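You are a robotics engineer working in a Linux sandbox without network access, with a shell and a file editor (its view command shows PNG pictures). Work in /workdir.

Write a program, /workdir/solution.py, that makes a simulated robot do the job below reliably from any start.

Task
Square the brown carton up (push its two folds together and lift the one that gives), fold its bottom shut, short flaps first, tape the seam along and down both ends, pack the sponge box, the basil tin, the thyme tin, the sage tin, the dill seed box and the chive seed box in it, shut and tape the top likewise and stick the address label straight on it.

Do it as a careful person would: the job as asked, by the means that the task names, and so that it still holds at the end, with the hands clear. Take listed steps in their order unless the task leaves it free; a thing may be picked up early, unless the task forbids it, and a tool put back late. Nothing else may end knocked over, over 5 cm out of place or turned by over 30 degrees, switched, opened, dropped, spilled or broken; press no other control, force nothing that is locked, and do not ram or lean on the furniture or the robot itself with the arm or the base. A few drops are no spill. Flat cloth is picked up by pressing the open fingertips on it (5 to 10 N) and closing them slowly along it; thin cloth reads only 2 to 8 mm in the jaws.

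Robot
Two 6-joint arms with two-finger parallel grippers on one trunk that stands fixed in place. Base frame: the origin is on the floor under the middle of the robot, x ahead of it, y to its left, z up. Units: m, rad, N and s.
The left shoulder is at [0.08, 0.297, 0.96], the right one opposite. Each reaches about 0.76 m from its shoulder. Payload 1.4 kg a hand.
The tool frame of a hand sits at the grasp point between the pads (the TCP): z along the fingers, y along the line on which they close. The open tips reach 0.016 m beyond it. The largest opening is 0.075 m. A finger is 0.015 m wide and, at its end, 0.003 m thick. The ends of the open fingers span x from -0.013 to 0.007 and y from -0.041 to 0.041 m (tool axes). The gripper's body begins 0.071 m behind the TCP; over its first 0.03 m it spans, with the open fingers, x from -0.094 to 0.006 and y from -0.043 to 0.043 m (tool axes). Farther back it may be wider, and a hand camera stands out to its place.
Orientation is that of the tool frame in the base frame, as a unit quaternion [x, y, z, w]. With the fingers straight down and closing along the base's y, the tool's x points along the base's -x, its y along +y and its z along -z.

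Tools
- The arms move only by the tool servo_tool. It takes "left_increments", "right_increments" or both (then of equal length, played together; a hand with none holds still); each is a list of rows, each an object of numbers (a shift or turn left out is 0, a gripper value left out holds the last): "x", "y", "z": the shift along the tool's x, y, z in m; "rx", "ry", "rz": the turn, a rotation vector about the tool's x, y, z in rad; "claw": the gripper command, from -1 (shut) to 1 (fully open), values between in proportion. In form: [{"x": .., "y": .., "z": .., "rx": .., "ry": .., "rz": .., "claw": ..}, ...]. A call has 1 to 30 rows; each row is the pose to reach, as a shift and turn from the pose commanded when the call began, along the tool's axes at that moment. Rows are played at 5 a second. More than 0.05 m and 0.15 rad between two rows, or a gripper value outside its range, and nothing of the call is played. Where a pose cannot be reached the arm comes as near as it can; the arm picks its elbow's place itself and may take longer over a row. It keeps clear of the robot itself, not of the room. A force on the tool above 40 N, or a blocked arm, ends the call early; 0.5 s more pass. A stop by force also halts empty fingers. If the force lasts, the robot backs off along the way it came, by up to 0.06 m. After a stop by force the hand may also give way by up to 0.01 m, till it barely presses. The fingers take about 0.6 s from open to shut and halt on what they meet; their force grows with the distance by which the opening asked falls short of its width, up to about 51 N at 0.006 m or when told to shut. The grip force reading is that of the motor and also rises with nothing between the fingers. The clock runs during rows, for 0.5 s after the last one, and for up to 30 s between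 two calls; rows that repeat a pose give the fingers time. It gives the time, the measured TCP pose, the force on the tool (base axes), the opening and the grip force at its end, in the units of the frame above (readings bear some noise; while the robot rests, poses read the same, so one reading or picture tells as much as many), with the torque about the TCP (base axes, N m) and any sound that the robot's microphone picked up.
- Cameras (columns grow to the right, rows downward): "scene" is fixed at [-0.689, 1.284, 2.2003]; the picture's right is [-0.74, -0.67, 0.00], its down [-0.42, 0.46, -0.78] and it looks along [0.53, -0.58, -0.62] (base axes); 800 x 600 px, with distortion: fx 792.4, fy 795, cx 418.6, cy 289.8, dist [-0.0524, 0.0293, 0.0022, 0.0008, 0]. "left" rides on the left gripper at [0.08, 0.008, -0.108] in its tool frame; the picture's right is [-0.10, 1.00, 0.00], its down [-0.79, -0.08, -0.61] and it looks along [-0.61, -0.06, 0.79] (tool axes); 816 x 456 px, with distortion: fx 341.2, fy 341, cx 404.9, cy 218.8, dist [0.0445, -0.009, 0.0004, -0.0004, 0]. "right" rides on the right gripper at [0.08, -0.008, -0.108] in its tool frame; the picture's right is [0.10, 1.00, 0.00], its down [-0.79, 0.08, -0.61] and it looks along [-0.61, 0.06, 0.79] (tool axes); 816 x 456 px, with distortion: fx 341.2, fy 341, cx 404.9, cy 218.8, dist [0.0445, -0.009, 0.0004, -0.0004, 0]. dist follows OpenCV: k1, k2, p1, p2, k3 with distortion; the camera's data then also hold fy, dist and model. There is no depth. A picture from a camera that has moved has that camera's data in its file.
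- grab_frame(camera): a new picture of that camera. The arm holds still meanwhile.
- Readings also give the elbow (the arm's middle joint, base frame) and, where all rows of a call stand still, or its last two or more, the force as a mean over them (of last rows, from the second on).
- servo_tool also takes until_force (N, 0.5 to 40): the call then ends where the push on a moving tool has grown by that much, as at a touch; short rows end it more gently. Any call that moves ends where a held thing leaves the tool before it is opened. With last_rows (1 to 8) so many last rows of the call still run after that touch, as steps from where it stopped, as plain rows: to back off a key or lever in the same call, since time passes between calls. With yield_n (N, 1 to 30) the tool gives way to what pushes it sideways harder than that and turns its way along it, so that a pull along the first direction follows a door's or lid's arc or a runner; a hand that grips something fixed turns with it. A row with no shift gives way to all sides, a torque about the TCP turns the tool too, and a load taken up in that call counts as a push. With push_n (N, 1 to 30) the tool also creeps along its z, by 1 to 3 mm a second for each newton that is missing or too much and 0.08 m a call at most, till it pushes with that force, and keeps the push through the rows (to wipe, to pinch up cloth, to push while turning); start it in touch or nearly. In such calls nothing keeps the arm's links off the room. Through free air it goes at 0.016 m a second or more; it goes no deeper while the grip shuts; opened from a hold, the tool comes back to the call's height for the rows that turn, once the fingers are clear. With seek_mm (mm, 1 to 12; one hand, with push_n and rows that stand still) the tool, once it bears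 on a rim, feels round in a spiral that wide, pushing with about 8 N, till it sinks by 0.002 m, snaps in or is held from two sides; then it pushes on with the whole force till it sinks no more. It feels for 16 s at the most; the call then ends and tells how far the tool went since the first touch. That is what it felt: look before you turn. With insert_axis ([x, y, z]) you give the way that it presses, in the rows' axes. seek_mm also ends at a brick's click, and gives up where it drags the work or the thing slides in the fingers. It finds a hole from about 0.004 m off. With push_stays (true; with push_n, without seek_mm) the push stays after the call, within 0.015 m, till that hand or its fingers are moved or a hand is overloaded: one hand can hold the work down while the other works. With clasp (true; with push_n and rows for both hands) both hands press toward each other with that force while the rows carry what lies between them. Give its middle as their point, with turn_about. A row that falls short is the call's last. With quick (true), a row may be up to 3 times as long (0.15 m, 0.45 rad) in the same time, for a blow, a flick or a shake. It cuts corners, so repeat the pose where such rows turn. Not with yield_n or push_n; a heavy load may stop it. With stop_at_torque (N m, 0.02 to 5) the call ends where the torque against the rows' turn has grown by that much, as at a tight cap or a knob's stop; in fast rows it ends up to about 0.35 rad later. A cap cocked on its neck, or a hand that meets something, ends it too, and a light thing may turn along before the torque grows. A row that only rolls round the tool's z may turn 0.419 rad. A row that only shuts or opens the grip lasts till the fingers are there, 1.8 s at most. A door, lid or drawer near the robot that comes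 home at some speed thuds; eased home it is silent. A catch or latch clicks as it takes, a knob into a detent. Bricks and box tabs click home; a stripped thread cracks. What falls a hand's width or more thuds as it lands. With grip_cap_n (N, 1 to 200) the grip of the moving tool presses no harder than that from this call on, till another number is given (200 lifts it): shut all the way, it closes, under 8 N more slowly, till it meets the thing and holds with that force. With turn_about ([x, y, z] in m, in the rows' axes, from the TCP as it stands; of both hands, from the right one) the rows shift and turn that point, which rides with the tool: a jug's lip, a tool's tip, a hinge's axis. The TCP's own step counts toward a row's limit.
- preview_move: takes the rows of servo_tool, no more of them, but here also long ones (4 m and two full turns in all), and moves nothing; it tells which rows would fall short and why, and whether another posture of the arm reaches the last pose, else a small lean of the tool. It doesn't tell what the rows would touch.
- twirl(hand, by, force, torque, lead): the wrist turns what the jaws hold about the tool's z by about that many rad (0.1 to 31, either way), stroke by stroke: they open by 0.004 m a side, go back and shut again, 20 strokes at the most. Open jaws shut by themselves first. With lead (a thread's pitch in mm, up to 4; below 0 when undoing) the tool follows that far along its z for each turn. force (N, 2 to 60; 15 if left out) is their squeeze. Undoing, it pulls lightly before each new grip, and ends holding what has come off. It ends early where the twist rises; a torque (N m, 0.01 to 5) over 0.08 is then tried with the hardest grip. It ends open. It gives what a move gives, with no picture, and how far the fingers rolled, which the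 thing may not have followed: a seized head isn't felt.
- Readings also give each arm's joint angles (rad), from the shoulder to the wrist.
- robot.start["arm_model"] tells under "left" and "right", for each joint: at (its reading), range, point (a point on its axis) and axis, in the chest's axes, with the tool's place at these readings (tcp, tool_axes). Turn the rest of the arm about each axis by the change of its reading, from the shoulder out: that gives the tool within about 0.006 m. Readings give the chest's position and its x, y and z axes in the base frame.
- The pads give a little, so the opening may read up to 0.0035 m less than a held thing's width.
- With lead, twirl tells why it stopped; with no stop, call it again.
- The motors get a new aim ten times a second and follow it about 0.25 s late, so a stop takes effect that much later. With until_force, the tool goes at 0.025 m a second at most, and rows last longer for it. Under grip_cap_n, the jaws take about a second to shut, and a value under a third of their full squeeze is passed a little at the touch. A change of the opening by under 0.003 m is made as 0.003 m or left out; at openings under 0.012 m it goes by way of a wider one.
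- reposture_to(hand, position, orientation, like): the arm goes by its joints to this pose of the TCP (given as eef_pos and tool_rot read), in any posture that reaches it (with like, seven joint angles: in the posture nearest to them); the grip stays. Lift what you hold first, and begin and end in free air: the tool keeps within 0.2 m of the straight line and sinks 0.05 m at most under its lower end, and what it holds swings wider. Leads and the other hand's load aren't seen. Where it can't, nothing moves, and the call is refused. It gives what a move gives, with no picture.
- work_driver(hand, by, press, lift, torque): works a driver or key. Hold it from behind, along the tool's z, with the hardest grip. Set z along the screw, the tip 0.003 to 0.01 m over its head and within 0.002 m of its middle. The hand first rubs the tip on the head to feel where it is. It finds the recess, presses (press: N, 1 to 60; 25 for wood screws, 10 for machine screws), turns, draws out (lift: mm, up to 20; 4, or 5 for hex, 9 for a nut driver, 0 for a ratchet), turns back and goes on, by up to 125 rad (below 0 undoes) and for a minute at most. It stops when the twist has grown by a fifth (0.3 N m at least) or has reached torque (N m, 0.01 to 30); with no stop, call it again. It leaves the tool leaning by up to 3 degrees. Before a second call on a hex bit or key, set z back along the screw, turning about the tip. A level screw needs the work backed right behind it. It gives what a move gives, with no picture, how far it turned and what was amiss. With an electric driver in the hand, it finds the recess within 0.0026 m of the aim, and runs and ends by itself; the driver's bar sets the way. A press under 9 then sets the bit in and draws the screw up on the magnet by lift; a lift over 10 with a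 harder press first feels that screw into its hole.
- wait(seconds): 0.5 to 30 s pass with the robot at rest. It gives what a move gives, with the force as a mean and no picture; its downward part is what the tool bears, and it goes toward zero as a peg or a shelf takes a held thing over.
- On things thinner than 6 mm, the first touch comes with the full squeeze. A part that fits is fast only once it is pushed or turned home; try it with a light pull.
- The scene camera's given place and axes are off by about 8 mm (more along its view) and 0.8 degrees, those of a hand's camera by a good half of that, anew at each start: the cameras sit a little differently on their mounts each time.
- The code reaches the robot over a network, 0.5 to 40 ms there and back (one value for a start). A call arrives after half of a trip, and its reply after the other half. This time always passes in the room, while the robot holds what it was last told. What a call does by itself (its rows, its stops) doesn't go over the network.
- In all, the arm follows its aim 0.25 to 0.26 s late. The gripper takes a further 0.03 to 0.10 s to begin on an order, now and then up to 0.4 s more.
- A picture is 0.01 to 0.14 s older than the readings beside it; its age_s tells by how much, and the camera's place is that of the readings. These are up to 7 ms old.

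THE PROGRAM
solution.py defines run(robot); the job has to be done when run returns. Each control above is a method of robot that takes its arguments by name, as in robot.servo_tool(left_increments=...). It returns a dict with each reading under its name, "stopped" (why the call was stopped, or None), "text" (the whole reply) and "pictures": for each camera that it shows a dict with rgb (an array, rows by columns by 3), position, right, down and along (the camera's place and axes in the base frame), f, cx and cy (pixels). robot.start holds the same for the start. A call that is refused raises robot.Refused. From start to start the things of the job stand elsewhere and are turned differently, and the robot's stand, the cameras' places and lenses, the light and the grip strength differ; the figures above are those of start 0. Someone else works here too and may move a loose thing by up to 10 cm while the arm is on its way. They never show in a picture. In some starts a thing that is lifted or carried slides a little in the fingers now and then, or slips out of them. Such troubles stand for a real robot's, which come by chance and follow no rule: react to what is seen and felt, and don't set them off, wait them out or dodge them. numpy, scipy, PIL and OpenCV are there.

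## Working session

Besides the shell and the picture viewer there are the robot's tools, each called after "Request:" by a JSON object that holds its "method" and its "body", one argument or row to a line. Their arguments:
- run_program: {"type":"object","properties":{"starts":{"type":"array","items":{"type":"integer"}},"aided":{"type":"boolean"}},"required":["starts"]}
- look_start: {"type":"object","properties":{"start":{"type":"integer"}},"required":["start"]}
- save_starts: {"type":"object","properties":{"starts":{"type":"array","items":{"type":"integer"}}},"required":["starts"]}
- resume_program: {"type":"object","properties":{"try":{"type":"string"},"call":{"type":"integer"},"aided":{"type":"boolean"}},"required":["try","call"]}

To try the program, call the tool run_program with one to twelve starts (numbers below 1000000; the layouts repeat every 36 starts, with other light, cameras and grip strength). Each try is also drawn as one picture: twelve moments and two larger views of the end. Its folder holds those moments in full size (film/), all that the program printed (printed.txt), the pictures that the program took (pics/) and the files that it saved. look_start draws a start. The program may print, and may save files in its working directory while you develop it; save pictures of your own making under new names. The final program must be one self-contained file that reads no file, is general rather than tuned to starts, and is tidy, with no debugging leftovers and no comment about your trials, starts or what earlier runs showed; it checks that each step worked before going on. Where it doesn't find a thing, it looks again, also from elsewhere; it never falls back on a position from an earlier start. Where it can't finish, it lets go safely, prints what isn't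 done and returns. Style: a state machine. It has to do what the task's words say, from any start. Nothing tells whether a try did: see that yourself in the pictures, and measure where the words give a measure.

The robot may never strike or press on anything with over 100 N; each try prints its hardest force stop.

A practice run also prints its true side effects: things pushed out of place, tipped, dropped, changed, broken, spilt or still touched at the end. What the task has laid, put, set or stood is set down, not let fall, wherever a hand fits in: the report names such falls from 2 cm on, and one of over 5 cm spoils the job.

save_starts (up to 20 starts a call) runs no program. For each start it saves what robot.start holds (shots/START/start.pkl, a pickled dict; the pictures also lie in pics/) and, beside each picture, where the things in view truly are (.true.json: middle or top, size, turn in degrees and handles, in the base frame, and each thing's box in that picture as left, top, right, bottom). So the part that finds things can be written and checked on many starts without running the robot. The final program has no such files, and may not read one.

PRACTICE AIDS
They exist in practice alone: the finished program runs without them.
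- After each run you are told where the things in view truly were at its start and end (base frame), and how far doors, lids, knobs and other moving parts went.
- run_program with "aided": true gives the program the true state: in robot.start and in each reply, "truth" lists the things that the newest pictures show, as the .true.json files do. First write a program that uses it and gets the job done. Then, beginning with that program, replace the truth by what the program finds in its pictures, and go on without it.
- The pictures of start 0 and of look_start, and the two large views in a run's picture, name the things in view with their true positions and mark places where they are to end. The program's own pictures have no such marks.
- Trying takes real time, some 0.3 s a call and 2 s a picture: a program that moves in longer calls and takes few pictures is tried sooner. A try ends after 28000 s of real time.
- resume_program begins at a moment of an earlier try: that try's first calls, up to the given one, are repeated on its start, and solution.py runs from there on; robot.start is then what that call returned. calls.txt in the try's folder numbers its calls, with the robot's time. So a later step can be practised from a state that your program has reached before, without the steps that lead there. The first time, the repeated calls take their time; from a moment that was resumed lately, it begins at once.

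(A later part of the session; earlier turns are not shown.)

```bash
cd /workdir && cat src/h_job.py
```

```text
# ------------------------------------------------------------------ the job

MOST_ATTEMPTS = 7
AJAR = rad(10)  # the opening from which a fold can be taken between the jaws


class State(Enum):
    SURVEY = 'find the things'
    OPEN = 'open the flat carton'
    SQUARE = 'square it up'
    STAND = 'stand it bottom up'
    FOLD_SHORT = 'fold the short flaps'
    FOLD_LONG = 'fold the long flaps'
    TAPE = 'tape the seam'
    CHECK_TAPE = 'see that the tape runs down both ends'
    TURN = 'turn the carton upright'
    PACK = 'pack the goods'
    RETURN_GUN = 'put the tape gun back'
    LABEL = 'stick the label on'
    DONE = 'done'


class Job:
    """Each state looks at the work and, unless it finds its step done, acts and comes round to look again."""

    def __init__(self, rig, bench, eyes):
        self.rig, self.bench, self.eyes = rig, bench, eyes
        self.state, self.attempt = State.SURVEY, 0
        self.hold = self.in_hand = None
        self.packed, self.strips, self.tape_lacking = [], Counter(), False
        self.squeeze, self.fold_height, self.spreads = 24, -0.0005, 0

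    def carry_out(self):
        """Go from state to state until the job is done or a step has failed too often."""
        visits = Counter()
        while self.state is not State.DONE:
            step = self.state, self.bench.carton and self.bench.carton.lie, len(self.packed)
            self.attempt = visits[step]
            visits[step] += 1
            if self.attempt > MOST_ATTEMPTS:
                return
            try:
                self.state = getattr(self, self.state.name.lower())()
            except Trouble as trouble:
                print(f'Trying to {self.state.value}: {trouble}.')
                if not self.recover(trouble):
                    return

    def recover(self, trouble):
        """Come clear after a step that failed, lay down what is still held, and look at what became of the carton."""
        rig = self.rig
        for _ in range(3):
            try:
                if isinstance(trouble, Slipped):
                    self.let_go()
                for hand in HANDS:
                    rig.back_off(hand)
                if self.hold is not None:
                    self.park_gun()
                if self.in_hand:
                    self.put_ware(self.bench.wares[self.in_hand[0].name])
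                if self.bench.carton:
                    self.eyes.find_carton()
                return True
            except Trouble as again:
                trouble = again
        return False

    def let_go(self):
        """What has slipped from a hand lies under it."""
        if self.hold is not None:
            self.release_gun(under(self.rig.at(RIGHT) @ inv(self.hold), GUN_HEIGHT))
        if self.in_hand:
            ware, grasp = self.in_hand
            self.release_ware(under(self.rig.at(LEFT) @ inv(grasp.tool), self.bench.wares[ware.name][2, 3]))

    def leave(self):
        """Set down what is still held, and leave the tape gun in its place and the hands clear."""
        rig = self.rig
        for hand in HANDS:
            with contextlib.suppress(Trouble):
                if len(rig.loads[hand]):
                    rig.follow(hand, raised(rig.aim[hand], -0.25), speed=0.025, until_force=12)
        with contextlib.suppress(Trouble):
            self.let_go()
            if self.bench.gun is not None:
                self.return_gun()
        for hand in HANDS:
            with contextlib.suppress(Trouble):
                rig.travel(hand, REST[hand])

    def survey(self):
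        self.eyes.survey(aside=15 * self.attempt * (-1) ** self.attempt)
        return State.OPEN

    # ---- helpers

    def commands(self, frame, touches):
        return {hand: self.rig.poised(hand, frame @ T, frame[:3, :3] @ force) for hand, (T, force) in touches.items()}

    def work(self, frame, *touches, **options):
        self.rig.move(*(self.commands(frame, touch) for touch in touches), **options)

    def reach(self, frame, touches, **openings):
        """Bring the hands through free air to these touches, and make sure that the carton is still there."""
        for hand, T in self.commands(frame, touches).items():
            self.rig.travel(hand, T, openings.get(hand, 0.0))
        self.eyes.confirm_carton(touches)

    def room(self, hand, poses, ignore, enough=0.015):
        """How freely a hand can take these poses, up to what is enough."""
        joints = [inverse(hand, T) for T in poses]
        return min(min(enough, enough * margin / 0.15, self.rig.clearance(hand, q, 0.04, ignore)) for q, margin in joints)

    def parking(self):
        """The gun turned on its board so that the right hand can take it either way round."""
        def parked(back, turn):
            return self.bench.station @ pose((-back, 0.015, 0), Rz(rad(turn))) @ pose((-0.04, -0.012, 0))

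        def worth(way):
            rooms = [self.room(RIGHT, [parked(*way) @ hold], ('gun', 'board', 'table', 'carton'), 0.03)
                     for hold in (TAPING_HOLD, *CARRYING_HOLDS)]
            return min(rooms[0], max(rooms[1:])) - 0.03 * abs(way[0] - 0.12) - 1e-4 * abs(way[1] - 60)

        return parked(*max(grid((0.12, 0.105, 0.09, 0.075), (50, 60, 70, 80)), key=worth))

    def expect(self, **changes):
        self.bench.set_carton(replace(self.bench.carton, **changes))

    def attempting(self, **changes):
        """The carton is about to be changed so, unless the step fails."""
        self.bench.set_carton(replace(self.bench.carton, **changes), self.bench.carton)

    def site(self, carton, yaws, touches, held=(), beyond=0.0, wares=()):
        """The best place for a carton, turned by one of the yaws, for these touches.

        There is to be room for the gun held so, room beyond the carton, and room for a hand over these wares."""
        rig, yaws = self.rig, rad(yaws)
        height = 0 if carton.lie is Lie.TUBE else carton.crease[2, 3] - TABLE
        low, high = carton.bounds[0], carton.bounds[1] + X * beyond
        outline = balls(np.unique(np.r_[grid(np.linspace(low[0], high[0], 7), (low[1], high[1]), (0.004, high[2])),
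                                        grid((low[0], high[0]), np.linspace(low[1], high[1], 9), (0.004, high[2]))], axis=0))
        poses = [(hand, raised(T, height), NO_LOAD, len(touch) > 1 and hand == [*touch][-1])
                 for touch in touches for hand, (T, _) in touch.items()]
        poses += [(RIGHT, raised(G, height) @ TAPING_HOLD, carried(inv(TAPING_HOLD), GUN_SHAPE), True) for G in held]
        things = rig.around(('carton', 'table'))
        others = rig.around(('carton', 'table', 'gun')) if held else things
        things = things + list(gun_boxes(self.parking).values())

        def worth(place):
            ring = carried(place, outline)
            rooms = [rig.gaps(ring, things).min(), self.bench.on_the_table(ring) + 0.05]
            if min(rooms) < 0.002:
                return min(rooms) - 1
            rooms += [norm(ring[:, :2] - self.bench.wares[ware.name][:2, 3], axis=1).min() - 0.055 for ware in wares]
            arms = {}
            for hand, T, load, paired in poses:
                q, margin = inverse(hand, place @ T)
                if margin < -0.4:
                    return margin
                arms[hand] = rig.shape(hand, q, 0.0)
                rooms += [0.1 * margin, rig.gaps(np.r_[arms[hand], carried(place @ T, load)], others).min()]
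                if paired:
                    rooms.append(between(arms[LEFT], arms[RIGHT]) - 0.008 * (not held))
            rooms = np.minimum(rooms, 0.02)
            return rooms.min() + rooms.mean() - 0.01 * norm(apart(place, carton.place) * vec(1, 0.1))

        if min(yaws) - 0.1 < yaw_of(carton.place) < max(yaws) + 0.1:
            staying = worth(carton.place) + 0.008
        else:
            staying = -np.inf
        if staying > 0.04:
            return carton.place
        places = grid(np.arange(0.32, 0.58, 0.03), np.arange(-0.18, 0.23, 0.03), yaws)
        x, y, yaw = max(places, key=lambda place: worth(standing_at(*place)))
        best = max((standing_at(x + dx, y + dy, yaw) for dx, dy in grid(*[(-0.012, 0, 0.012)] * 2)), key=worth)
        return carton.place if staying >= worth(best) else best

    def shove(self, goal):
        """Slide the standing carton between the fingertips to another place; false if it is there already."""
        carton = self.bench.carton
        if goal is carton.place:
            return False
        start, end = carton.crease, replace(carton, place=goal).crease
        self.reach(start, at_ends(0.025, height=0.005))
        self.work(start, at_ends(force=3), speed=0.04, dwell=1)
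        self.attempting(place=goal)
        self.rig.move(*(self.commands(blend(start, end, t), at_ends(force=3)) for t in np.linspace(0, 1, 7)[1:]),
                      speed=0.05, turn=0.25, dwell=2)
        self.work(end, at_ends(0.025, height=0.005), speed=0.05)
        return True

    def settle(self, yaws, touches, **needs):
        """Bring the standing carton to where these touches can be made; gives the frame of its upper crease."""
        for _ in range(3):
            goal = self.site(self.bench.carton, yaws, touches, **needs)
            if not self.shove(goal) or all(vec(*apart(self.eyes.find_carton().place, goal)) < (0.02, rad(8))):
                break
        return self.bench.carton.crease

    def come_over(self, hand, place, grasp, opening, find, heights):
        """Bring a hand down over a thing by steps, following it if it is moved a little; gives the thing's place."""
        for _ in range(4):
            start = place
            for height in heights:
                hover = raised(place @ grasp, height)
                if height == heights[0]:
                    self.rig.travel(hand, hover, opening, dwell=1)
                else:
                    self.rig.follow(hand, hover, speed=0.06, dwell=1)
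                place = find()
                if any(vec(*apart(self.rig.aim[hand], raised(place @ grasp, height))) > (0.015, 0.2)):
                    break
            else:
                return place
            if any(vec(*apart(start, place)) > (0.03, 0.3)):
                raise Trouble('what the hand is to take has been moved')
        raise Trouble('the hand did not come over what it is to take')

    # ---- squaring and standing up

    def open(self):
        tube = self.eyes.find_carton()
        if tube.opening > AJAR:
            return State.SQUARE
        goal = self.site(tube, (-10, 0, 10), SQUARING)
        if any(vec(*apart(goal, tube.place)) > (0.015, rad(12))):
            self.drag(goal)
        self.break_open(self.bench.carton.place)
        return State.OPEN

    def drag(self, goal):
        start = self.bench.carton.place
        self.reach(start, on_flat(0.05))
        self.work(start, on_flat(0.006), on_flat(0, 5), speed=0.06, dwell=2)
        self.attempting(place=goal)
        self.rig.move(*(self.commands(blend(start, goal, t), on_flat(0, 5)) for t in (0.33, 0.67, 1)),
                      speed=0.04, turn=0.2, dwell=2)
        self.work(goal, on_flat(0.05))
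        self.eyes.find_carton()

    def feel_table(self, C, hands):
        """How much higher than reckoned each of these hands finds the table, beside the flat carton's folds."""
        touches = {hand: at_folds(0, gap=0.012)[hand][0] for hand in hands}
        self.work(C, {hand: (raised(T, -apply(T, FINGERTIP)[2] - 0.003), -3 * Z) for hand, T in touches.items()}, speed=0.04, dwell=2)
        return Counter({hand: self.rig.tip(hand)[2] - TABLE - 0.0007 for hand in hands})

    def break_open(self, C):
        """Push the folds together and lift the one that gives, till the creases take a set."""
        rig, squeeze = self.rig, self.squeeze
        self.reach(C, at_folds(0, gap=0.012, height=0.05))
        table = self.feel_table(C, HANDS)
        table[RIGHT] += self.fold_height

        def folds(angle, *how, **where):
            return lifted(at_folds(rad(angle), *how, **where), table)

        self.work(C, folds(0, gap=0.012, height=0.002), folds(0, gap=0.002, height=0.001), speed=0.04, dwell=1)
        self.work(C, folds(0, gap=-0.003, height=0.0005), folds(0, 3, -0.003), folds(0, 5), speed=0.025, dwell=1)
        table[RIGHT] += 0.8 * (apply(C @ folds(0)[RIGHT][0], FINGERTIP) - rig.tip(RIGHT))[2]
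        self.work(C, folds(0, 5), folds(0, 8), speed=0.025, dwell=1)
        self.work(C, folds(2.5, 12), folds(3.5, 15), folds(6, squeeze - 3), speed=0.03, dwell=3)
        if norm(rig.tip(LEFT) - rig.tip(RIGHT)) < 0.335:
            self.work(C, folds(6, 11), folds(3, 6), folds(0), at_folds(0, gap=0.012, height=0.02), speed=0.04)
            self.fold_height -= 0.001
            raise Trouble('a finger slipped over a fold')
        self.attempting(opening=rad(15))
        self.squeeze, self.fold_height = min(squeeze + 2, 28), self.fold_height + 0.0005
        self.work(C, folds(11, squeeze), folds(18, squeeze), folds(26, squeeze - 3), folds(36, squeeze - 7), folds(46, 12), speed=0.04)
        rig.wait(5)
        self.work(C, folds(36, 8), folds(24, 5), folds(12, 2), folds(12, gap=0.015, height=0.01), folds(12, gap=0.015, height=0.07), speed=0.04)

    def square(self):
        """Push the tube upright, where there is room for it, and lay it over the other way so that it springs back to square."""
        tube = self.bench.carton
        C, start = tube.place, deg(tube.opening)
        if not AJAR < tube.opening < rad(72):
            return State.OPEN if tube.opening <= AJAR else State.STAND
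        goal = self.site(replace(tube, place=C @ pose(-0.12 * Y), opening=rad(150)), (-10, 0, 10), SQUARED)
        self.reach(C, caging(tube.opening, gap=0.014, height=0.04), right=CAGE)
        table = self.feel_table(C, [LEFT])

        def folds(angle, *how, **where):
            return lifted(caging(rad(angle), *how, **where), table)

        self.work(C, folds(start, gap=0.012, height=0.003), folds(start, gap=-0.002, height=0.001), folds(start, 5), speed=0.03, dwell=1)
        self.bench.set_carton(replace(tube, place=goal, opening=rad(85)), replace(tube, place=goal, opening=rad(45)), tube)
        easing = ((22, 17, 0), (33, 14, 0), (45, 11, 0), (55, 9, 0.15), (65, 7, 0.4), (78, 5.5, 1))
        self.rig.move(*(self.commands(blend(C, goal, part), folds(angle, force, height=0.0015 * (part > 0)))
                        for angle, force, part in easing if angle > start), speed=0.04, turn=0.3, dwell=2)
        self.lay_over(goal @ pose(Y * np.clip(apply(inv(goal), self.rig.tip(LEFT))[1] - 0.112, -0.01, 0.02)), table)
        self.eyes.find_carton()
        return State.SQUARE

    def lay_over(self, C, table):
        """The left hand keeps the tube from sliding as long as there is room for it; then the right one presses the tube down."""
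        def over(angle, inward=0.0, down=0.0, **where):
            return over_fold(rad(angle), vec(0, inward, -down), **where)
< truncated lines 300-409 >
...force=18)
        self.release_gun(G)

    def release_gun(self, G):
        self.hold, self.rig.loads[RIGHT] = None, NO_LOAD
        self.bench.set_gun(G)
        self.rig.grip(RIGHT, 0.05)
        self.rig.follow(RIGHT, raised(self.rig.aim[RIGHT], 0.07))
        self.eyes.find_gun()

    def park_gun(self):
        self.rig.travel(RIGHT, bearing(raised(self.parking, 0.05), self.hold), speed=0.15)
        self.put_gun(self.parking)

    def move_gun(self, goal):
        """Carry the gun low over its board to another place on it."""
        way = [raised(blend(self.bench.gun, goal, t), height) for t in (0, 0.5, 1) for height in (0, 0.04)]
        start = self.take_gun(max(CARRYING_HOLDS, key=lambda hold: self.room(RIGHT, [G @ hold for G in way], ('gun', 'board'))))
        self.rig.follow(RIGHT, *(bearing(raised(blend(start, goal, t), 0.03), self.hold) for t in np.linspace(0, 1, 5)), speed=0.07)
        self.put_gun(goal)

    def tape(self):
        rig, bench = self.rig, self.bench
        if bench.carton.shut and not self.tape_lacking:
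            return State.CHECK_TAPE
        if any(vec(*apart(bench.gun, self.parking)) > (0.04, rad(20))):
            self.move_gun(self.parking)
        B = self.settle((48, 56, 64), [astride(), on_corner()], held=TAPING)
        G = self.take_gun(TAPING_HOLD)
        rig.follow(RIGHT, bearing(raised(G, 0.06), self.hold), speed=0.08)
        rig.travel(RIGHT, bearing(B @ on_seam(-0.16, 0.03), self.hold), speed=0.15)
        self.reach(B, astride(0.09), left=0.055)
        self.hold = self.eyes.find_hold(self.hold, trusting=self.attempt > 1)
        rig.loads[RIGHT] = carried(inv(self.hold), GUN_SHAPE)
        self.strips[bench.carton.lie] += 1
        self.tape_lacking = False
        self.lay_tape(B)
        rig.travel(LEFT, REST[LEFT])
        self.park_gun()
        self.eyes.find_carton()
        return State.CHECK_TAPE

    def check_tape(self):
        lie = self.bench.carton.lie
        if not self.bench.carton.shut:
            return State.FOLD_LONG
        if lie is Lie.BOTTOM_UP:
            self.settle(TURNING_YAWS, TURNING, beyond=0.05)
        else:
            self.settle(LABELLING_YAWS, LABELLING)
        if self.eyes.sees_bare_end():
            self.tape_lacking = self.strips[lie] < 2
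            if self.tape_lacking:
                return State.TAPE
            print('The tape may not run down both ends.')
        return State.TURN if lie is Lie.BOTTOM_UP else State.RETURN_GUN

    def lay_tape(self, B):
        """Roll the tape up one short wall, along the seam and down the other, then cut it."""
        rig, lead = self.rig, np.zeros(3)

        def gun(along, height, lean=0, push=NO_FORCE):
            command = bearing(B @ on_seam(along, height, lean), self.hold, B[:3, :3] @ push)
            return {RIGHT: shifted(command, B[:3, :3] @ (lead * (push == 0)))}

        def roll(along, height, lean=0, push=NO_FORCE, speed=0.04, within=0.004):
            """The tape holds the soft arm back, so the command leads by as much as the roller is seen to lag."""
            for _ in range(4):
                rig.move(gun(along, height, lean, push), speed=speed, turn=0.3, dwell=1)
                miss = vec(0, along, height + 0.003) - apply(inv(B) @ rig.at(RIGHT) @ inv(self.hold), ROLLER)
                if push.any():
                    miss *= (push == 0) * (0, 1, 1)
                if norm(miss) < within:
                    return
                lead[:] = np.clip(lead + 0.8 * miss, -0.025, 0.025)

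        def left(touch):
            return self.commands(B, touch)

        roll(-0.16, -0.055, speed=0.08)
        self.work(B, astride(0.06), astride(0.01), astride(force=-20 * Z), speed=0.05, dwell=2)
        self.expect(flaps=rad([90] * 4))
        rig.move(gun(-0.14, -0.06), gun(-0.125, -0.06, 0, 6.5 * Y) | left(astride(force=-20 * Z - 4 * Y)), speed=0.04, dwell=2)
        roll(-0.125, -0.012, 0, 6.5 * Y, speed=0.03)
        rig.move(gun(-0.128, -0.006) | left(astride(force=-20 * Z)), speed=0.04)
        roll(-0.128, 0.017)
        roll(-0.104, 0.017)
        lead[2] = 0
        rig.move(gun(-0.102, 0.0115, 0, -7 * Z), speed=0.04, dwell=1)
        roll(-0.055, 0.0115, 0, -7 * Z, speed=0.03, within=0.01)
        self.work(B, astride(0.06), speed=0.06)
        rig.travel(LEFT, left(on_corner(0.025))[LEFT], 0)
        self.work(B, on_corner(force=2), on_corner(force=20), speed=0.06, dwell=2)
        rig.move(gun(0.03, 0.0115, 26, -7 * Z), speed=0.05, turn=0.3)
        roll(0.105, 0.0115, 52, -7 * Z, speed=0.05)
        rig.move(gun(0.11, 0.014, 52), speed=0.04)
        roll(0.135, 0.013, 52)
        rig.move(gun(0.148, -0.005, 52), gun(0.148, -0.018, 52), speed=0.04, dwell=1)
        roll(0.134, -0.02, 52, within=0.003)
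        lead[1] = 0
        for height in -0.021, -0.06:
            rig.move(gun(0.125, height, 52, -5.5 * Y), speed=0.03, dwell=2)
        for lean in (40, 33):
            rig.move(gun(0.125, -0.06, lean, -5.5 * Y), speed=0.04, turn=0.25, dwell=2)
        lead[:] = 0
        rig.move(gun(0.135, -0.06, 36), gun(0.155, -0.04, 40), speed=0.05)
        self.work(B, on_corner(force=2), speed=0.05, dwell=1)
        rig.move(gun(0.15, 0.035, 45) | left(on_corner(0.04)), gun(0.03, 0.045, 26), gun(-0.08, 0.05), speed=0.09)

    def return_gun(self):
        distance, angle = apart(self.bench.gun, self.bench.station)
        if distance < 0.02 and angle < rad(12):
            return State.LABEL
        self.move_gun(self.bench.station)
        return State.RETURN_GUN

    # ---- turning over and packing

    def turn(self):
        carton = self.bench.carton
        if carton.lie is Lie.UPRIGHT:
            return State.PACK
        if carton.lie is Lie.BOTTOM_UP:
            self.settle(TURNING_YAWS, TURNING, beyond=0.05)
            self.swing(FIRST_QUARTER, Lie.ON_SIDE)
        else:
            self.swing(SECOND_QUARTER, Lie.UPRIGHT)
        return State.TURN

    def swing(self, way, lie):
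        """Lift the carton on an off-centre axle, so that it swings, and roll it on to a quarter turn.

        A swing that fails pushes it away, so the next one ends nearer."""
        C, (start, top), roll = self.bench.carton.place, np.array(way[:2]), way[2:] - X * 0.02 * (self.attempt > 0)
        self.reach(C, on_axle(*start, gap=0.02))
        self.attempting(place=C @ pose(X * roll[-1][0]), lie=lie, flaps=np.zeros(4))
        self.work(C, on_axle(*start, force=8), speed=0.05, dwell=1)
        self.work(C, *(on_axle(*start + (top - start) * t, force=8) for t in (0.35, 0.7, 1)), speed=0.04, turn=0.3, dwell=2)
        self.work(C, *(on_axle(*stop, force=8) for stop in roll), speed=0.04, dwell=2)
        self.work(C, on_axle(*roll[-1], gap=0.02), speed=0.05)
        self.eyes.find_carton()

    def pack(self):
        waiting = [ware for ware in WARES if ware not in self.packed]
        if not waiting:
            return State.FOLD_SHORT
        if not self.packed and self.bench.carton.flaps[::2].max() > rad(9):
            self.spread(self.settle(FOLDING_YAWS, FOLDING))
        if not self.packed or self.attempt:
            self.settle((-35, -20, -5), PACKING, wares=waiting)
        self.rig.travel(RIGHT, REST[RIGHT])
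        if not self.packed or self.attempt:
            self.eyes.find_wares(waiting)
        ware = waiting[0]
        grasp, easy = self.choose(ware, grasps(ware, stowing=True))
        if easy or self.attempt > 4:
            self.pick(ware, grasp)
            self.stow(ware, grasp.lean)
            self.eyes.find_carton()
        else:
            self.pick(ware, self.choose(ware, grasps(ware, stowing=False))[0])
            self.put_ware(self.free_spot())
        return State.PACK

    def choose(self, ware, ways):
        """The best of some grasps, and whether it is within easy reach and leaves the fingers room."""
        def judged(grasp):
            T = self.bench.wares[ware.name] @ grasp.tool
            q = inverse(LEFT, T)[0]
            margin = min(self.rig.margin(LEFT, raised(T, height)) for height in (0, 0.06))
            room = self.rig.clearance(LEFT, q, grasp.opening, ('table', 'tray', ware.name))
            return 3 * min(margin, 0.15) + 40 * min(room, 0.012) - 0.02 * abs(q[5]) - grasp.cost, grasp, min(margin, room) > 0

        return max(map(judged, ways), key=lambda verdict: (verdict[2], verdict[0]))[1:]

    def pick(self, ware, grasp):
        """Take a ware by its top with the left hand."""
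        rig = self.rig
        place = self.come_over(LEFT, self.bench.wares[ware.name], grasp.tool, grasp.opening, lambda: self.eyes.find_ware(ware), (0.06, 0.03))
        T = place @ grasp.tool
        rig.follow(LEFT, raised(T, 0.027), T, speed=0.05, dwell=1)
        rig.grip(LEFT, 0, force=15)
        if abs(rig.width(LEFT) - grasp.width) > 0.005:
            rig.grip(LEFT, grasp.opening)
            raise Trouble(f'the hand missed the {ware.name}')
        self.in_hand, rig.loads[LEFT] = (ware, grasp), balls(inv(grasp.tool)[:3, 3], ware.size[2] / 2 + 0.005)
        self.bench.forget(ware.name)
        rig.follow(LEFT, raised(T, 0.06))

    def free_spot(self):
        """Where the ware in the hand can be set down within easy reach, clear of all else and of the tray's rim."""
        rig, bench, (ware, grasp) = self.rig, self.bench, self.in_hand
        things, radius = rig.around(('table', 'tray')), norm(ware.size[:2]) / 2

        def judged(spot):
            rim = box_distance(spot[None], bench.tray, TRAY + Z)[0]
            place = standing_at(*spot[:2], yaw_of(bench.wares[ware.name]), (TRAY_TOP if rim < 0 else TABLE) + ware.size[2] / 2)
            T, ball = place @ grasp.tool, balls(place[:3, 3], radius)
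            rooms = np.minimum([rig.gaps(ball, things)[0] - 0.015, abs(rim) - radius + 0.025, bench.on_the_table(ball) + 0.03,
                                0.1 * rig.margin(LEFT, T), 0.48 - norm((spot - shoulder(LEFT))[:2]),
                                rig.clearance(LEFT, inverse(LEFT, T)[0], grasp.opening, ('table', 'tray'))], 0.025)
            return rooms.min() + rooms.mean() - 0.01 * apart(T, rig.aim[LEFT])[0], place

        return max(map(judged, grid(np.arange(0.3, 0.53, 0.02), np.arange(-0.08, 0.58, 0.02), [TABLE])), key=lambda verdict: verdict[0])[1]

    def put_ware(self, place):
        T = place @ self.in_hand[1].tool
        self.rig.travel(LEFT, raised(T, 0.06))
        self.rig.follow(LEFT, raised(T, 0.002), speed=0.05, dwell=1)
        self.release_ware(place)

    def release_ware(self, place):
        (ware, grasp), self.in_hand, self.rig.loads[LEFT] = self.in_hand, None, NO_LOAD
        self.bench.set_ware(ware, place)
        self.rig.grip(LEFT, grasp.opening)
        self.rig.follow(LEFT, raised(self.rig.aim[LEFT], 0.05))

    def stow(self, ware, lean):
        rig, floor = self.rig, raised(self.bench.carton.place, 0.008)
        boxes, held = shaft(floor) + rig.around(('carton', 'table')), inv(on_ware(ware, lean))

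        def fitted(across, along, height, room, hold):
            T = floor @ in_carton(ware, lean, across, along, height)
            T = rig.eased(LEFT, T, held[:3, 3], boxes, ware.size[1] + 0.006, room, hold)
            thing = inv(floor) @ T @ held
            return raised(T, height + abs(thing[2, :3]) @ ware.size / 2 - thing[2, 3])

        over = 0.006 + max(other.base + other.size[2] for other in self.packed or [ware])
        way = [fitted(0, 0.023, height, 0.012, 0.3) for height in (0.19, 0.14, 0.11, over + 0.015)]
        down = [fitted(ware.across, ware.along, over, 0.005, 1), fitted(ware.across, ware.along, ware.base + 0.003, 0.005, 2)]
        rig.travel(LEFT, way[0], dwell=1)
        self.eyes.confirm_carton(HANDS)
        try:
            rig.follow(LEFT, *way[1:], speed=0.08)
            rig.follow(LEFT, *down, speed=0.04, dwell=1)
            self.count_packed()
            rig.grip(LEFT, ware.size[1] + 0.008)
            rig.follow(LEFT, raised(down[-1], max(0.03, over - ware.base)), way[-1], speed=0.05)
            if ware is WARES[0]:
                rig.grip(LEFT, 0)
                rig.follow(LEFT, *(rig.eased(LEFT, floor @ T, FINGERTIP, boxes, 0.0, 0.005, 2) for T in MAKING_ROOM), speed=0.04)
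        except Slipped:
            self.count_packed()
        finally:
            rig.follow(LEFT, *(T for T in way[2:0:-1] if T[2, 3] > rig.aim[LEFT][2, 3]), way[0])

    def count_packed(self):
        self.packed.append(self.in_hand[0])
        self.in_hand, self.rig.loads[LEFT] = None, NO_LOAD

    # ---- labelling

    def label(self):
        rig = self.rig
        if self.eyes.sees_label_on_carton():
            return State.DONE
        self.settle(LABELLING_YAWS, LABELLING)
        L = self.eyes.find_label()
        rig.travel(RIGHT, L @ on_label(-0.03, 0.06), 0.024)
        rig.follow(RIGHT, L @ on_label(-0.03, 0.004), L @ on_label(), speed=0.04, dwell=1)
        rig.follow(RIGHT, L @ on_label(0.003, 0.009), speed=0.02, dwell=2, opening={RIGHT: 0.01})
        rig.follow(RIGHT, L @ on_label(0.005, 0.012), speed=0.02, dwell=1)
        rig.grip(RIGHT, 0, force=20)
        rig.follow(RIGHT, L @ on_label(0.008, 0.035), L @ on_label(0.02, 0.07), L @ on_label(0.02, 0.15), speed=0.04)
        self.lay_label()
        self.eyes.find_carton()
        return State.LABEL

    def lay_label(self):
        """Set the hanging end down, lay the rest after it, and hold it down while the jaws let go."""
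        rig = self.rig
        with contextlib.suppress(Trouble):
            self.reach(self.bench.carton.crease, smoothing(0.13, 0.06))
        B = self.bench.carton.crease
        rig.follow(RIGHT, B @ unrolling(52, 0.065), speed=0.1)
        rig.follow(RIGHT, B @ unrolling(52, 0.035), speed=0.06, dwell=3)
        B = B @ self.eyes.find_hanging_label(B)
        rig.follow(RIGHT, B @ unrolling(52, 0.02), *(B @ unrolling(slope) for slope in (52, 42, 30, 20, 10, 2)), speed=0.035, dwell=1)
        self.dab(B, np.linspace(0.048, -0.005, 5))
        rig.follow(RIGHT, B @ unrolling(2, 0.004), opening={RIGHT: 0.01}, dwell=3)
        rig.follow(RIGHT, B @ pose(-0.04 * Y) @ unrolling(2, 0.004), speed=0.03)
        rig.follow(RIGHT, B @ pose(-0.1 * Y) @ unrolling(2, 0.04))
        self.dab(B, np.linspace(-0.005, -0.05, 5))
        self.work(B, smoothing(-0.05, 0.05), speed=0.06)

    def dab(self, B, places):
        """Press the label down at these places along it; a stroke would drag the carton."""
        for before, along in zip(np.r_[places[0], places], places):
            self.work(B, smoothing(before, 0.008), smoothing(along, 0.008), smoothing(along, force=3.5), speed=0.06, dwell=2)


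def run(robot):
    rig = Rig(robot)
    bench = Bench(rig)
    job = Job(rig, bench, Eyes(rig, bench))
    job.carry_out()
    job.leave()
    if job.state is not State.DONE:
        left_out = ', '.join(ware.name for ware in WARES if ware not in job.packed) or 'nothing'
        print(f'Not done: {job.state.value}, and all that follows it. Not packed: {left_out}.')
```

```bash
cd /workdir && sed -n 298,412p src/h_job.py
```

```text
        def over(angle, inward=0.0, down=0.0, **where):
            return over_fold(rad(angle), vec(0, inward, -down), **where)

        def stop(angle, force=0.0, gap=0.0, height=0.001):
            return lifted({LEFT: at_folds(rad(angle), force, gap, height)[LEFT]}, table)

        self.work(C, over(90, 4, 5) | stop(90, 3), over(102, 3, 9) | stop(102, 2), over(113, 2, 12) | stop(113), speed=0.04, dwell=2)
        self.work(C, stop(113, 0, 0.05, 0.03), stop(113, 0, 0.14, 0.11), stop(0, 0, 0.24, 0.2))
        self.work(C, over(122, 0, 12), over(131, 0, 10), over(139, 0, 8), speed=0.04, dwell=10)
        self.work(C, *(over(angle, gap=0.003) for angle in (130, 118, 105, 90)), over(88, gap=0.02, height=0.04), speed=0.05)

    def stand(self):
        rig, carton = self.rig, self.bench.carton
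        if carton.lie is Lie.BOTTOM_UP:
            return State.FOLD_SHORT
        lying = carton.place @ pose(-Y * 0.076 * np.cos(carton.opening))
        goal = self.site(replace(carton, lie=Lie.BOTTOM_UP), FOLDING_YAWS, FOLDING)

        def worth(way):
            reach, tip, pinch, turn = flipping(*way, lying, goal)
            return self.room(way[0], reach + tip + turn, ('carton',)) - 0.01 * way[1]

        hand, slant = max(itertools.product(HANDS, rad((30, 45, 60))), key=worth)
        reach, tip, pinch, turn = flipping(hand, slant, lying, goal)
        rig.travel(OTHER[hand], REST[OTHER[hand]])
        rig.travel(hand, reach[0], 0.04)
        self.eyes.confirm_carton([hand])
        self.attempting(place=goal, lie=Lie.BOTTOM_UP)
        try:
            rig.follow(hand, reach[1], *tip, speed=0.05)
            rig.follow(hand, pinch, speed=0.03, opening={hand: 0}, dwell=3, grip_cap_n=200)
            rig.follow(hand, *turn, speed=0.08, dwell=1)
            rig.follow(hand, raised(turn[-1], -0.028), speed=0.03, dwell=1)
        finally:
            rig.grip(hand, 0.04)
            rig.follow(hand, rig.aim[hand] @ pose(-Z * 0.05))
        self.eyes.find_carton()
        return State.STAND

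    # ---- folding

    def spread(self, B):
        """Bend the long flaps out a little: leaning in, they would bar the way of the short ones."""
        self.reach(B, spreading(-0.018, 0.04))
        self.work(B, spreading(-0.018), speed=0.05)
        self.work(B, spreading(0), spreading(min(0.009 + 0.002 * self.spreads, 0.015), force=3.5), speed=0.02, dwell=10)
        self.work(B, spreading(-0.015), spreading(-0.015, 0.04), speed=0.04)
        self.spreads += 1
        self.eyes.find_carton()

    def fold_short(self):
        flaps = self.bench.carton.flaps
        if flaps[1::2].min() > rad(78):
            return State.FOLD_LONG
        B = self.settle(FOLDING_YAWS, FOLDING)
        if flaps[::2].max() > rad(3) or self.bench.carton.lie is Lie.UPRIGHT or self.attempt:
            self.spread(B)
            B = self.settle(FOLDING_YAWS, FOLDING)
        self.reach(B, on_short_flaps(0, gap=0.025))
        self.work(B, *(on_short_flaps(a, 4) for a in rad(np.linspace(0, 160, 17))), speed=0.06)
        self.rig.wait(8)
        self.work(B, *(on_short_flaps(a) for a in rad(np.linspace(160, 60, 11))), on_short_flaps(rad(60), gap=0.03), speed=0.06)
        self.expect(flaps=rad((0, 86, 0, 86)))
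        self.eyes.find_carton()
        return State.FOLD_SHORT

    def fold_long(self):
        """Fold one long flap down, the near one first, while the other hand keeps the carton from sliding."""
        flaps = self.bench.carton.flaps.copy()
        far, near = flaps[::2] > rad(40)
        if far and near:
            return State.TAPE
        B = self.settle(FOLDING_YAWS, FOLDING)
        hand, other = HANDS if near else HANDS[::-1]
        stop = -0.015 if far or near else 0.035

        def folding(angle, pressed=True):
            radius = 0.061 - angle / 9000
            push = 4.4 * min(1, angle / 12) * vec(np.cos(rad(angle)), 0, -np.sin(rad(angle)) - 0.3) * pressed
            return {hand: on_long_flap(hand, rad(angle), radius, -8 * Z if angle == 90 and pressed else push),
                    other: on_long_flap(other, rad(1.6 * push[0]) * (stop > 0), stop, push * X, gap=0.002 * (angle == 90))}

        clear = on_long_flap(other, 0, max(stop, 0.01), gap=0.022)
        self.reach(B, {other: clear, hand: on_long_flap(hand, 0, 0.061, gap=0.022)})
        self.work(B, {other: on_long_flap(other, 0, stop, gap=0.015)})
        self.work(B, *map(folding, (0, 6, 12, 20, 30, 45, 60, 75, 88, 90)), speed=0.03)
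        self.rig.wait(7)
        self.work(B, *({hand: folding(angle, False)[hand]} for angle in (80, 65, 50, 35, 20)),
                  {other: clear, hand: on_long_flap(hand, rad(15), 0.075, gap=0.02)}, {other: (raised(clear[0], 0.06), NO_FORCE)}, speed=0.06)
        flaps[0 if near else 2] = SPRUNG[0]
        self.expect(flaps=flaps)
        self.eyes.find_carton()
        return State.FOLD_LONG

    # ---- taping

    def take_gun(self, hold):
        rig = self.rig
        G = self.come_over(RIGHT, self.bench.gun, hold, 0.05, self.eyes.find_gun, (0.07, 0.045))
        rig.follow(RIGHT, raised(G @ hold, 0.04), G @ hold, speed=0.05, dwell=1)
        rig.grip(RIGHT, 0)
        if abs(rig.width(RIGHT) - HANDLE_WIDTH) > 0.005:
            rig.grip(RIGHT, 0.05)
            raise Trouble('the hand missed the tape gun')
        self.hold, rig.loads[RIGHT] = hold, carried(inv(hold), GUN_SHAPE)
        self.bench.set_gun(None)
        return G

    def put_gun(self, G):
        """Lower the gun till it stands, which is sooner if it has slid in the fingers."""
        with contextlib.suppress(Trouble):
            self.rig.follow(RIGHT, bearing(raised(G, 0.003), self.hold), G @ self.hold, speed=0.025, dwell=1, until_force=18)
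        self.release_gun(G)

    def release_gun(self, G):
```

```bash
cd /workdir && cat src/g_touches.py; cat dev2/y3.py dev2/y4.py dev2/mk3.sh
```

```text
# ------------------------------------------------------------------ how the hands meet the things
# A touch is a tool pose and the force that its fingertip exerts, both in the carton's frame: x across
# the carton and away from the robot, y along it to the left, z up.

CAGE = 0.045  # how far the jaws are open round a fold


def fingertip(p, R, point=FINGERTIP):
    return pose(p, R) @ pose(-np.asarray(point))


def leaning(hand, lean, pitch=0.0):
    """Fingers down, with the wrist leaning out to the hand's own side."""
    return Ry(pitch) @ Rx(-SIDE[hand] * lean) @ DOWN


def lifted(touches, heights):
    return {hand: (raised(T, heights[hand]), force) for hand, (T, force) in touches.items()}


def on_flat(height, force=0.0):
    """Both hands on top of the flat carton."""
    return {hand: (fingertip((-0.01, 0.09 * side - 0.015, 0.01 - 0.002 * side + height), leaning(hand, 0.6, -0.15)), -Z * force)
            for hand, side in SIDE.items()}


def at_folds(angle, force=0.0, gap=0.0, height=0.0):
    """The left hand stops one fold of the flat carton while the right one lifts the other by an angle.

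    At first the fingers stand nearly upright and push level with the creases, or they would slip over the folds or wedge them shut.
    The left fingertip is either seated on the table or well clear of it, as it jams if it is pushed along."""
    stop = vec(-0.01, 0.112 + gap, 0.001 + 0.0015 * (height > 0))
    fold = vec(-0.01, -0.11 - gap - 0.152 * np.cos(angle), 0.152 * np.sin(max(angle, rad(2))) + 0.0017)
    push, seat = unit(stop - fold) * force, -Z * (2.5 + force / 5) * (height == 0)
    left, right = np.interp(deg(angle), (25, 85, 110), (0.3, 0.65, 0.95)), np.interp(deg(angle), (25, 45), (0.15, 0))
    return {LEFT: (fingertip(stop + Z * height, leaning(LEFT, left, -0.15)), seat - push),
            RIGHT: (fingertip(fold + Z * height, leaning(RIGHT, right, -0.15)), push)}


def over_fold(angle, force=NO_FORCE, gap=0.0, height=0.0):
    """The right hand's open jaws on the lifted fold, with one fingertip on top of the tube and the other behind the fold."""
    depth = CAGE * np.sin(0.35)
    p = vec(-0.01, -0.113 - gap - 0.152 * np.cos(angle) + depth * min(0.365, 1 / np.tan(angle)), 0.152 * np.sin(angle) + 0.001 - depth + height)
    return {RIGHT: (fingertip(p, leaning(RIGHT, 0.35, -0.15), (0, -CAGE / 2, 0.016)), force)}


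def caging(angle, force=0.0, gap=0.0, height=0.0):
    """The right hand has the lifted fold in its open jaws, while the left one stops the other fold."""
    touches = at_folds(angle, force, gap, height)
    return touches | over_fold(angle, touches[RIGHT][1], gap, height)


def rising(lying, goal, angle, lift=0.0):
    """The middle of the open tube on its way from lying to standing, with z toward its bottom flaps."""
    height = WALL * np.cos(angle) + (HEIGHT / 2 + FLAP) * np.sin(angle) + lift
    return raised(blend(lying, goal, angle / (np.pi / 2)), height) @ pose(R=Ry(angle - np.pi / 2))


def on_flap(hand, slant, tilt=0.0, drop=0.0, depth=0.028):
    """The jaws round the edge of the tube's upper long flap, in the frame that rising gives."""
    side = SIDE[hand]
    R = axes((0, -side * np.sin(slant), -np.cos(slant)), (0, side * np.cos(slant), -np.sin(slant)))
    return pose((WALL - BOARD / 2, side * 0.04, HEIGHT / 2 + FLAP), Ry(tilt)) @ pose((drop, 0, -depth), R)


def flipping(hand, slant, lying, goal):
    """The poses that stand the tube up: lift the flap's edge with open jaws, then pinch it and turn it upright."""
    start, caged = rising(lying, goal, 0), rad(30)
    reach = [start @ on_flap(hand, slant, caged, depth=depth) for depth in (-0.035, 0.028)]
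    tip = [rising(lying, goal, a) @ on_flap(hand, slant, caged - a, 0.02) for a in np.linspace(0, caged, 3)]
    pinch = rising(lying, goal, caged) @ on_flap(hand, slant, depth=0.02)
    turn = [rising(lying, goal, a, 0.025) @ on_flap(hand, slant, depth=0.02) for a in np.linspace(caged, np.pi / 2, 6)]
    return reach, tip, pinch, turn


def at_ends(gap=0.0, force=0.0, height=-0.022):
    """The closed fingertips on the two short walls."""
    return {hand: (fingertip((0, side * (END + 0.003 + gap), height), leaning(hand, rad(30), 0.3 * side - 0.4)),
                   -Y * side * force) for hand, side in SIDE.items()}


def on_short_flaps(angle, force=0.0, gap=0.0):
    touches, lean = {}, rad(np.interp(deg(angle), (0, 90, 140, 160), (30, 15, 0, -4)))
    for hand, side in SIDE.items():
        out, along = vec(0, side * np.cos(angle), np.sin(angle)), vec(0, -side * np.sin(angle), np.cos(angle))
        radius = np.interp(deg(angle), (90, 170), (0.052, 0.044))
        p = vec(-0.032, side * (END - BOARD / 2), 0) + along * radius + out * (0.005 + gap)
        touches[hand] = fingertip(p, leaning(hand, lean)), -out * force
    return touches


def on_long_flap(hand, angle, radius, force=NO_FORCE, gap=0.0):
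    """The left hand works the far flap and the right hand the near one; a force's x points inward.

    The left fingers first bear aslant on the flap's edge, which holds the carton down and keeps it from tipping."""
    side = SIDE[hand]
    if hand == LEFT:
        slant = rad(np.interp(deg(angle), (25, 50), (25, 10))) * (radius > 0.05)
        R, gap = leaning(hand, rad(45), -slant), gap + (FLAP - radius) * np.tan(max(slant - angle, 0))
    else:
        R = leaning(hand, rad(45), angle / 9 - rad(25)) @ Rz(-np.pi / 2)
    out, along = vec(side * np.cos(angle), 0, np.sin(angle)), vec(-side * np.sin(angle), 0, np.cos(angle))
    p = vec(side * (WALL - BOARD / 2), 0, 0) + along * radius + out * (0.002 + gap)
    return fingertip(p, R, (0.007, -side * 0.003, 0.016)), force * vec(-side, 1, 1)


def spreading(out, height=0.0, force=0.0):
    """The fingertips inside the long flaps and so far out beyond the walls, in line so that they don't turn the carton."""
    turns = {LEFT: leaning(LEFT, rad(50), rad(6)), RIGHT: leaning(RIGHT, rad(45), -rad(25)) @ Rz(-np.pi / 2)}
    return {hand: (fingertip((-side * (WALL - BOARD + out), 0, 0.06 + height), turns[hand], (0.007, -side * 0.003, 0.016)),
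                   -X * side * force)
            for hand, side in SIDE.items()}


def astride(height=0.0, force=NO_FORCE):
    """The left hand's open fingers on both long flaps."""
    return {LEFT: (fingertip((0, 0.05, 0.004 + height), leaning(LEFT, rad(15)) @ Rz(np.pi / 2), (0.007, 0, 0.016)), force)}


def on_corner(height=0.0, force=0.0):
    """Both left fingertips, edge on so that they don't sink in, on the far corner of the top and out of the tape gun's way."""
    R = Rz(rad(50)) @ Ry(rad(64)) @ DOWN @ Rz(rad(178))
    return {LEFT: (fingertip((0.058, 0.055, 0.003 + height), R, (0.007, 0, 0.016)), -Z * force)}


def on_axle(x, z, pitch, gap=0.0, force=0.0):
    """The closed fingertips as an axle through the short walls, for the carton to swing on."""
    return {hand: (fingertip((x, side * (END + 0.002 + gap), z), leaning(hand, rad(32), rad(pitch))),
                   force * vec(0, -side, 0.07)) for hand, side in SIDE.items()}


def on_seam(along, height, lean=0.0):
    """The tape gun with its roller so far along the seam and over the top, leaning forward by some degrees."""
    return pose((0, along, 0.003 + height), Rx(-rad(lean)) @ np.column_stack([-Z, -Y, -X])) @ pose(-ROLLER)


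# The right tool in the gun's frame: for moving it about, and for taping with its nose down.
CARRYING_HOLDS = [pose((-0.068, -0.017, 0), Ry(-lean) @ DOWN) for lean in (0.55, 0.4, 0.25, 0.1)]
TAPING_HOLD = pose((-0.045, -0.017, 0), DOWN @ Rz(np.pi))


def bearing(G, hold, force=NO_FORCE):
    """The right hand's command for having the gun at G, with its roller exerting a force."""
    T, back = G @ hold, inv(hold)
    return pressing(RIGHT, T, GUN_WEIGHT, apply(back, GUN_CENTRE)) @ inv(T) @ pressing(RIGHT, T, force, apply(back, ROLLER))


def packing_lean(along):
    """The hand fits in the carton only if it leans the more, the farther along it reaches."""
    return rad(5) + 6.5 * along


def on_ware(ware, lean, tilt=0.0):
    return fingertip((0, 0, ware.size[2] / 2 - 0.015), Rx(tilt) @ Ry(-lean) @ np.diag([1.0, -1, -1]))


@dataclass
class Grasp:
    """The left tool in a ware's frame, how it leans, how wide the ware is in its jaws, and how much it is to be avoided."""
    tool: np.ndarray
    lean: float
    width: float
    cost: float

    @property
    def opening(self):
        return min(JAW, self.width + 0.022)


def grasps(ware, stowing):
    """The ways to take a ware by its top, either to stow it or merely to move it. The lower it is, the less the jaws may tilt."""
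    ideal = packing_lean(ware.along) if stowing else 0
    turns = range(0, 360, 45 if ware.round else 180 if stowing or ware.size[0] > JAW else 90)
    leans = (-25, -15, -8, 0, 8) if stowing else (-40, -32, -24, -12, 0)
    tilts = 10 * (ware.size[2] - 0.008) * np.linspace(-1, 1, 5)
    return [Grasp(pose(R=Rz(rad(turn))) @ on_ware(ware, ideal + rad(lean), tilt), ideal + rad(lean),
                  ware.size[int(turn % 180 == 0)], 0.3 * abs(rad(lean)) + 0.8 * abs(tilt))
            for turn, lean, tilt in grid(turns, leans, tilts)]


def in_carton(ware, lean, across, along, height):
    """The left tool holding a ware so high over the carton's floor, in the floor's frame.

    A ware that is set down aslant tips over its low edge, which is allowed for."""
    tilt = lean - packing_lean(along)
    along += 0.42 * (ware.size[2] * np.sin(tilt) + ware.size[0] * np.sign(tilt) * (1 - np.cos(tilt)))
    R = Rz(np.pi / 2) @ Rx(-8 * across) @ Ry(lean - packing_lean(along))
    return pose((across, along, height + ware.size[2] / 2), R) @ on_ware(ware, lean)


def shaft(floor):
    """The open carton's walls and flaps, as boxes."""
    sides = ((WALL - BOARD, END), (END - BOARD, WALL)) * 2
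    return [(floor @ pose(R=Rz(k * np.pi / 2)) @ pose((inside + 0.03, 0, 0.085)), vec(0.03, span + 0.06, 0.085))
            for k, (inside, span) in enumerate(sides)]


def on_label(along=0.0, height=0.0):
    """The right jaws round the label's free end, pointing down along it, in the label's frame."""
    R = Ry(rad(40)) @ Rz(rad(-18)) @ np.column_stack([Y, Z, X])
    return fingertip((along - 0.045, 0, height), R, (-0.003, 0, 0.016))


def unrolling(slope, height=0.0):
    """The right hand holding the label taut at a slope in degrees, with its other end stuck where it belongs."""
    return raised(LABEL_PLACE, height) @ on_label(0.0897 - 0.087 * np.cos(rad(slope)), 0.0103 + 0.087 * np.sin(rad(slope)))


def smoothing(along, height=0.0, force=0.0):
    return {LEFT: (fingertip(apply(LABEL_PLACE, (along, 0, height)), leaning(LEFT, rad(30))), -Z * force)}


# What the hands must be able to reach in each step.
SQUARING = [at_folds(0, gap=0.008), at_folds(rad(48)), caging(rad(25), gap=0.012)]
SQUARED = [caging(rad(75)), caging(rad(112)), over_fold(rad(140)),
           *({LEFT: (T, NO_FORCE)} for T in flipping(LEFT, rad(30), pose(), pose())[0])]
FOLDING_YAWS, TURNING_YAWS, LABELLING_YAWS = (0, 10, 20), (-8, 0, 8), (-10, 0, 10)
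FOLDING = [on_short_flaps(0, gap=0.02), on_short_flaps(rad(140)),
           {hand: on_long_flap(hand, 0, 0.061, gap=0.02) for hand in HANDS},
           {hand: on_long_flap(hand, 0, -0.015, gap=0.015) for hand in HANDS}]
TAPING = [on_seam(-0.15, -0.06), on_seam(-0.16, 0.03), on_seam(-0.11, 0.018), on_seam(0.03, 0.012, 26), on_seam(0.125, 0.012, 52),
          on_seam(0.148, -0.015, 52), on_seam(0.125, -0.066, 33), on_seam(0.155, -0.04, 40), on_seam(0.15, 0.035, 45)]
# The axle's place and the hands' pitch in each quarter turn: up till the carton hangs aslant, back, down onto
# its far edge, and forward over that edge.
FIRST_QUARTER = [(-0.055, 0.125, -55), (-0.04, 0.197, 8), (-0.075, 0.197, 8), (-0.07, 0.181, 8), (-0.025, 0.173, 12),
                 (0.005, 0.158, 15), (0.015, 0.132, 15)]
SECOND_QUARTER = [(-0.042, WALL, -30), (-0.04, 0.14, 10), (-0.1, 0.14, 10), (-0.095, 0.121, 10), (-0.05, 0.12, 12),
                  (-0.02, 0.11, 15), (-0.01, 0.095, 15)]
TURNING = [on_axle(x, z + TABLE - BOTTOM_UP, pitch, 0.02) for x, z, pitch in FIRST_QUARTER[::2] + SECOND_QUARTER[::2]]
PACKING = [{LEFT: (raised(in_carton(ware, 0, ware.across, ware.along, ware.base), TABLE + 0.008 - UPRIGHT), NO_FORCE)}
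           for ware in WARES[:4]]
LABELLING = [{RIGHT: (unrolling(slope, height), NO_FORCE)} for slope, height in ((52, 0.05), (2, 0))] + [smoothing(-0.05)]
# The closed fingers push the first ware against the near wall.
MAKING_ROOM = [fingertip((across, 0.006, height), Rz(np.pi / 2) @ Rx(roll) @ Ry(-0.1) @ np.diag([1.0, -1, -1]))
               for across, height, roll in ((0.035, 0.06, -0.15), (0.035, 0.026, -0.15), (-0.014, 0.026, 0.05), (0, 0.07, 0))]



def run(robot):
    job=begin(robot); g=job.rig; job.until=(State.PACK,)
    if robot.start['clock']>0: job.eyes.find_carton()
    job.carry_out(); print('END',job.state.name,round(g.reply['clock']),brief(list(g.truth.values())))

def axle(xl,xr,z,pitch,gap=0.0,force=0.0,lean=38,roll=0):
    return {hand: (fingertip((x, side * (END + 0.002 + gap), z), leaning(hand, rad(lean), rad(pitch))@Rz(rad(roll)*side)), force * vec(0, -side, 0.07)) for (hand, side),x in zip(SIDE.items(),(xl,xr))}
def run(robot):
    job=begin(robot); g=job.rig; job.eyes.find_carton(); C0=job.bench.carton.place; c=g.truth['brown carton']; T0=standing_at(*c['centre'][:2],rad(c['yaw']+90))
    def now():
        c=g.truth['brown carton']; return standing_at(*c['centre'][:2],rad(c['yaw']+90))@inv(T0)@C0,c
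    job.reach(C0,axle(-.045,-.045,WALL,-30,gap=.02))
    V0=[(a,b,l,r,F) for a,b in ((-36,-50),(-52,-38)) for l,r,F in ((38,0,8),(38,0,5),(33,0,8),(33,0,5),(28,0,8),(28,0,5),(24,0,6),(33,12,8),(33,-12,8))]
    for xl,xr,lean,roll,F in V0:
        C,c0=now(); k=dict(lean=lean,roll=roll); xl/=1e3; xr/=1e3
        job.work(C,axle(xl,xr,WALL,-30,gap=.02,**k),speed=.05,dwell=1)
        job.work(C,axle(xl,xr,WALL,-30,force=F,**k),speed=.05,dwell=1); c1=now(); loc=[(apply(inv(c1[0]),g.tip(h))*1e3).round().astype(int).tolist() for h in HANDS]
        job.work(C,axle(xl+.002,xr+.002,WALL+.025,-14,force=F,**k),speed=.04,turn=.3,dwell=2); c2=now()[1]; zs=[round((g.tip(h)[2]-TABLE)*1e3) for h in HANDS]
        job.work(C,axle(xl,xr,WALL-.003,-30,force=F,**k),speed=.04,turn=.3,dwell=2)
        job.work(C,axle(xl,xr,WALL,-30,gap=.02,**k),speed=.05,dwell=1); c3=now()[1]
        print(round(xl*1e3),round(xr*1e3),lean,roll,F,loc,zs,'tilt',c2['tilt'],c2['centre'],'after',c3['centre'],round(c3['yaw']),c3['tilt'])
        if c3['tilt']<170: break
#!/bin/bash
cd /workdir; cat src/[a-z]_*.py dev2/over3.py "$@" > solution.py
```

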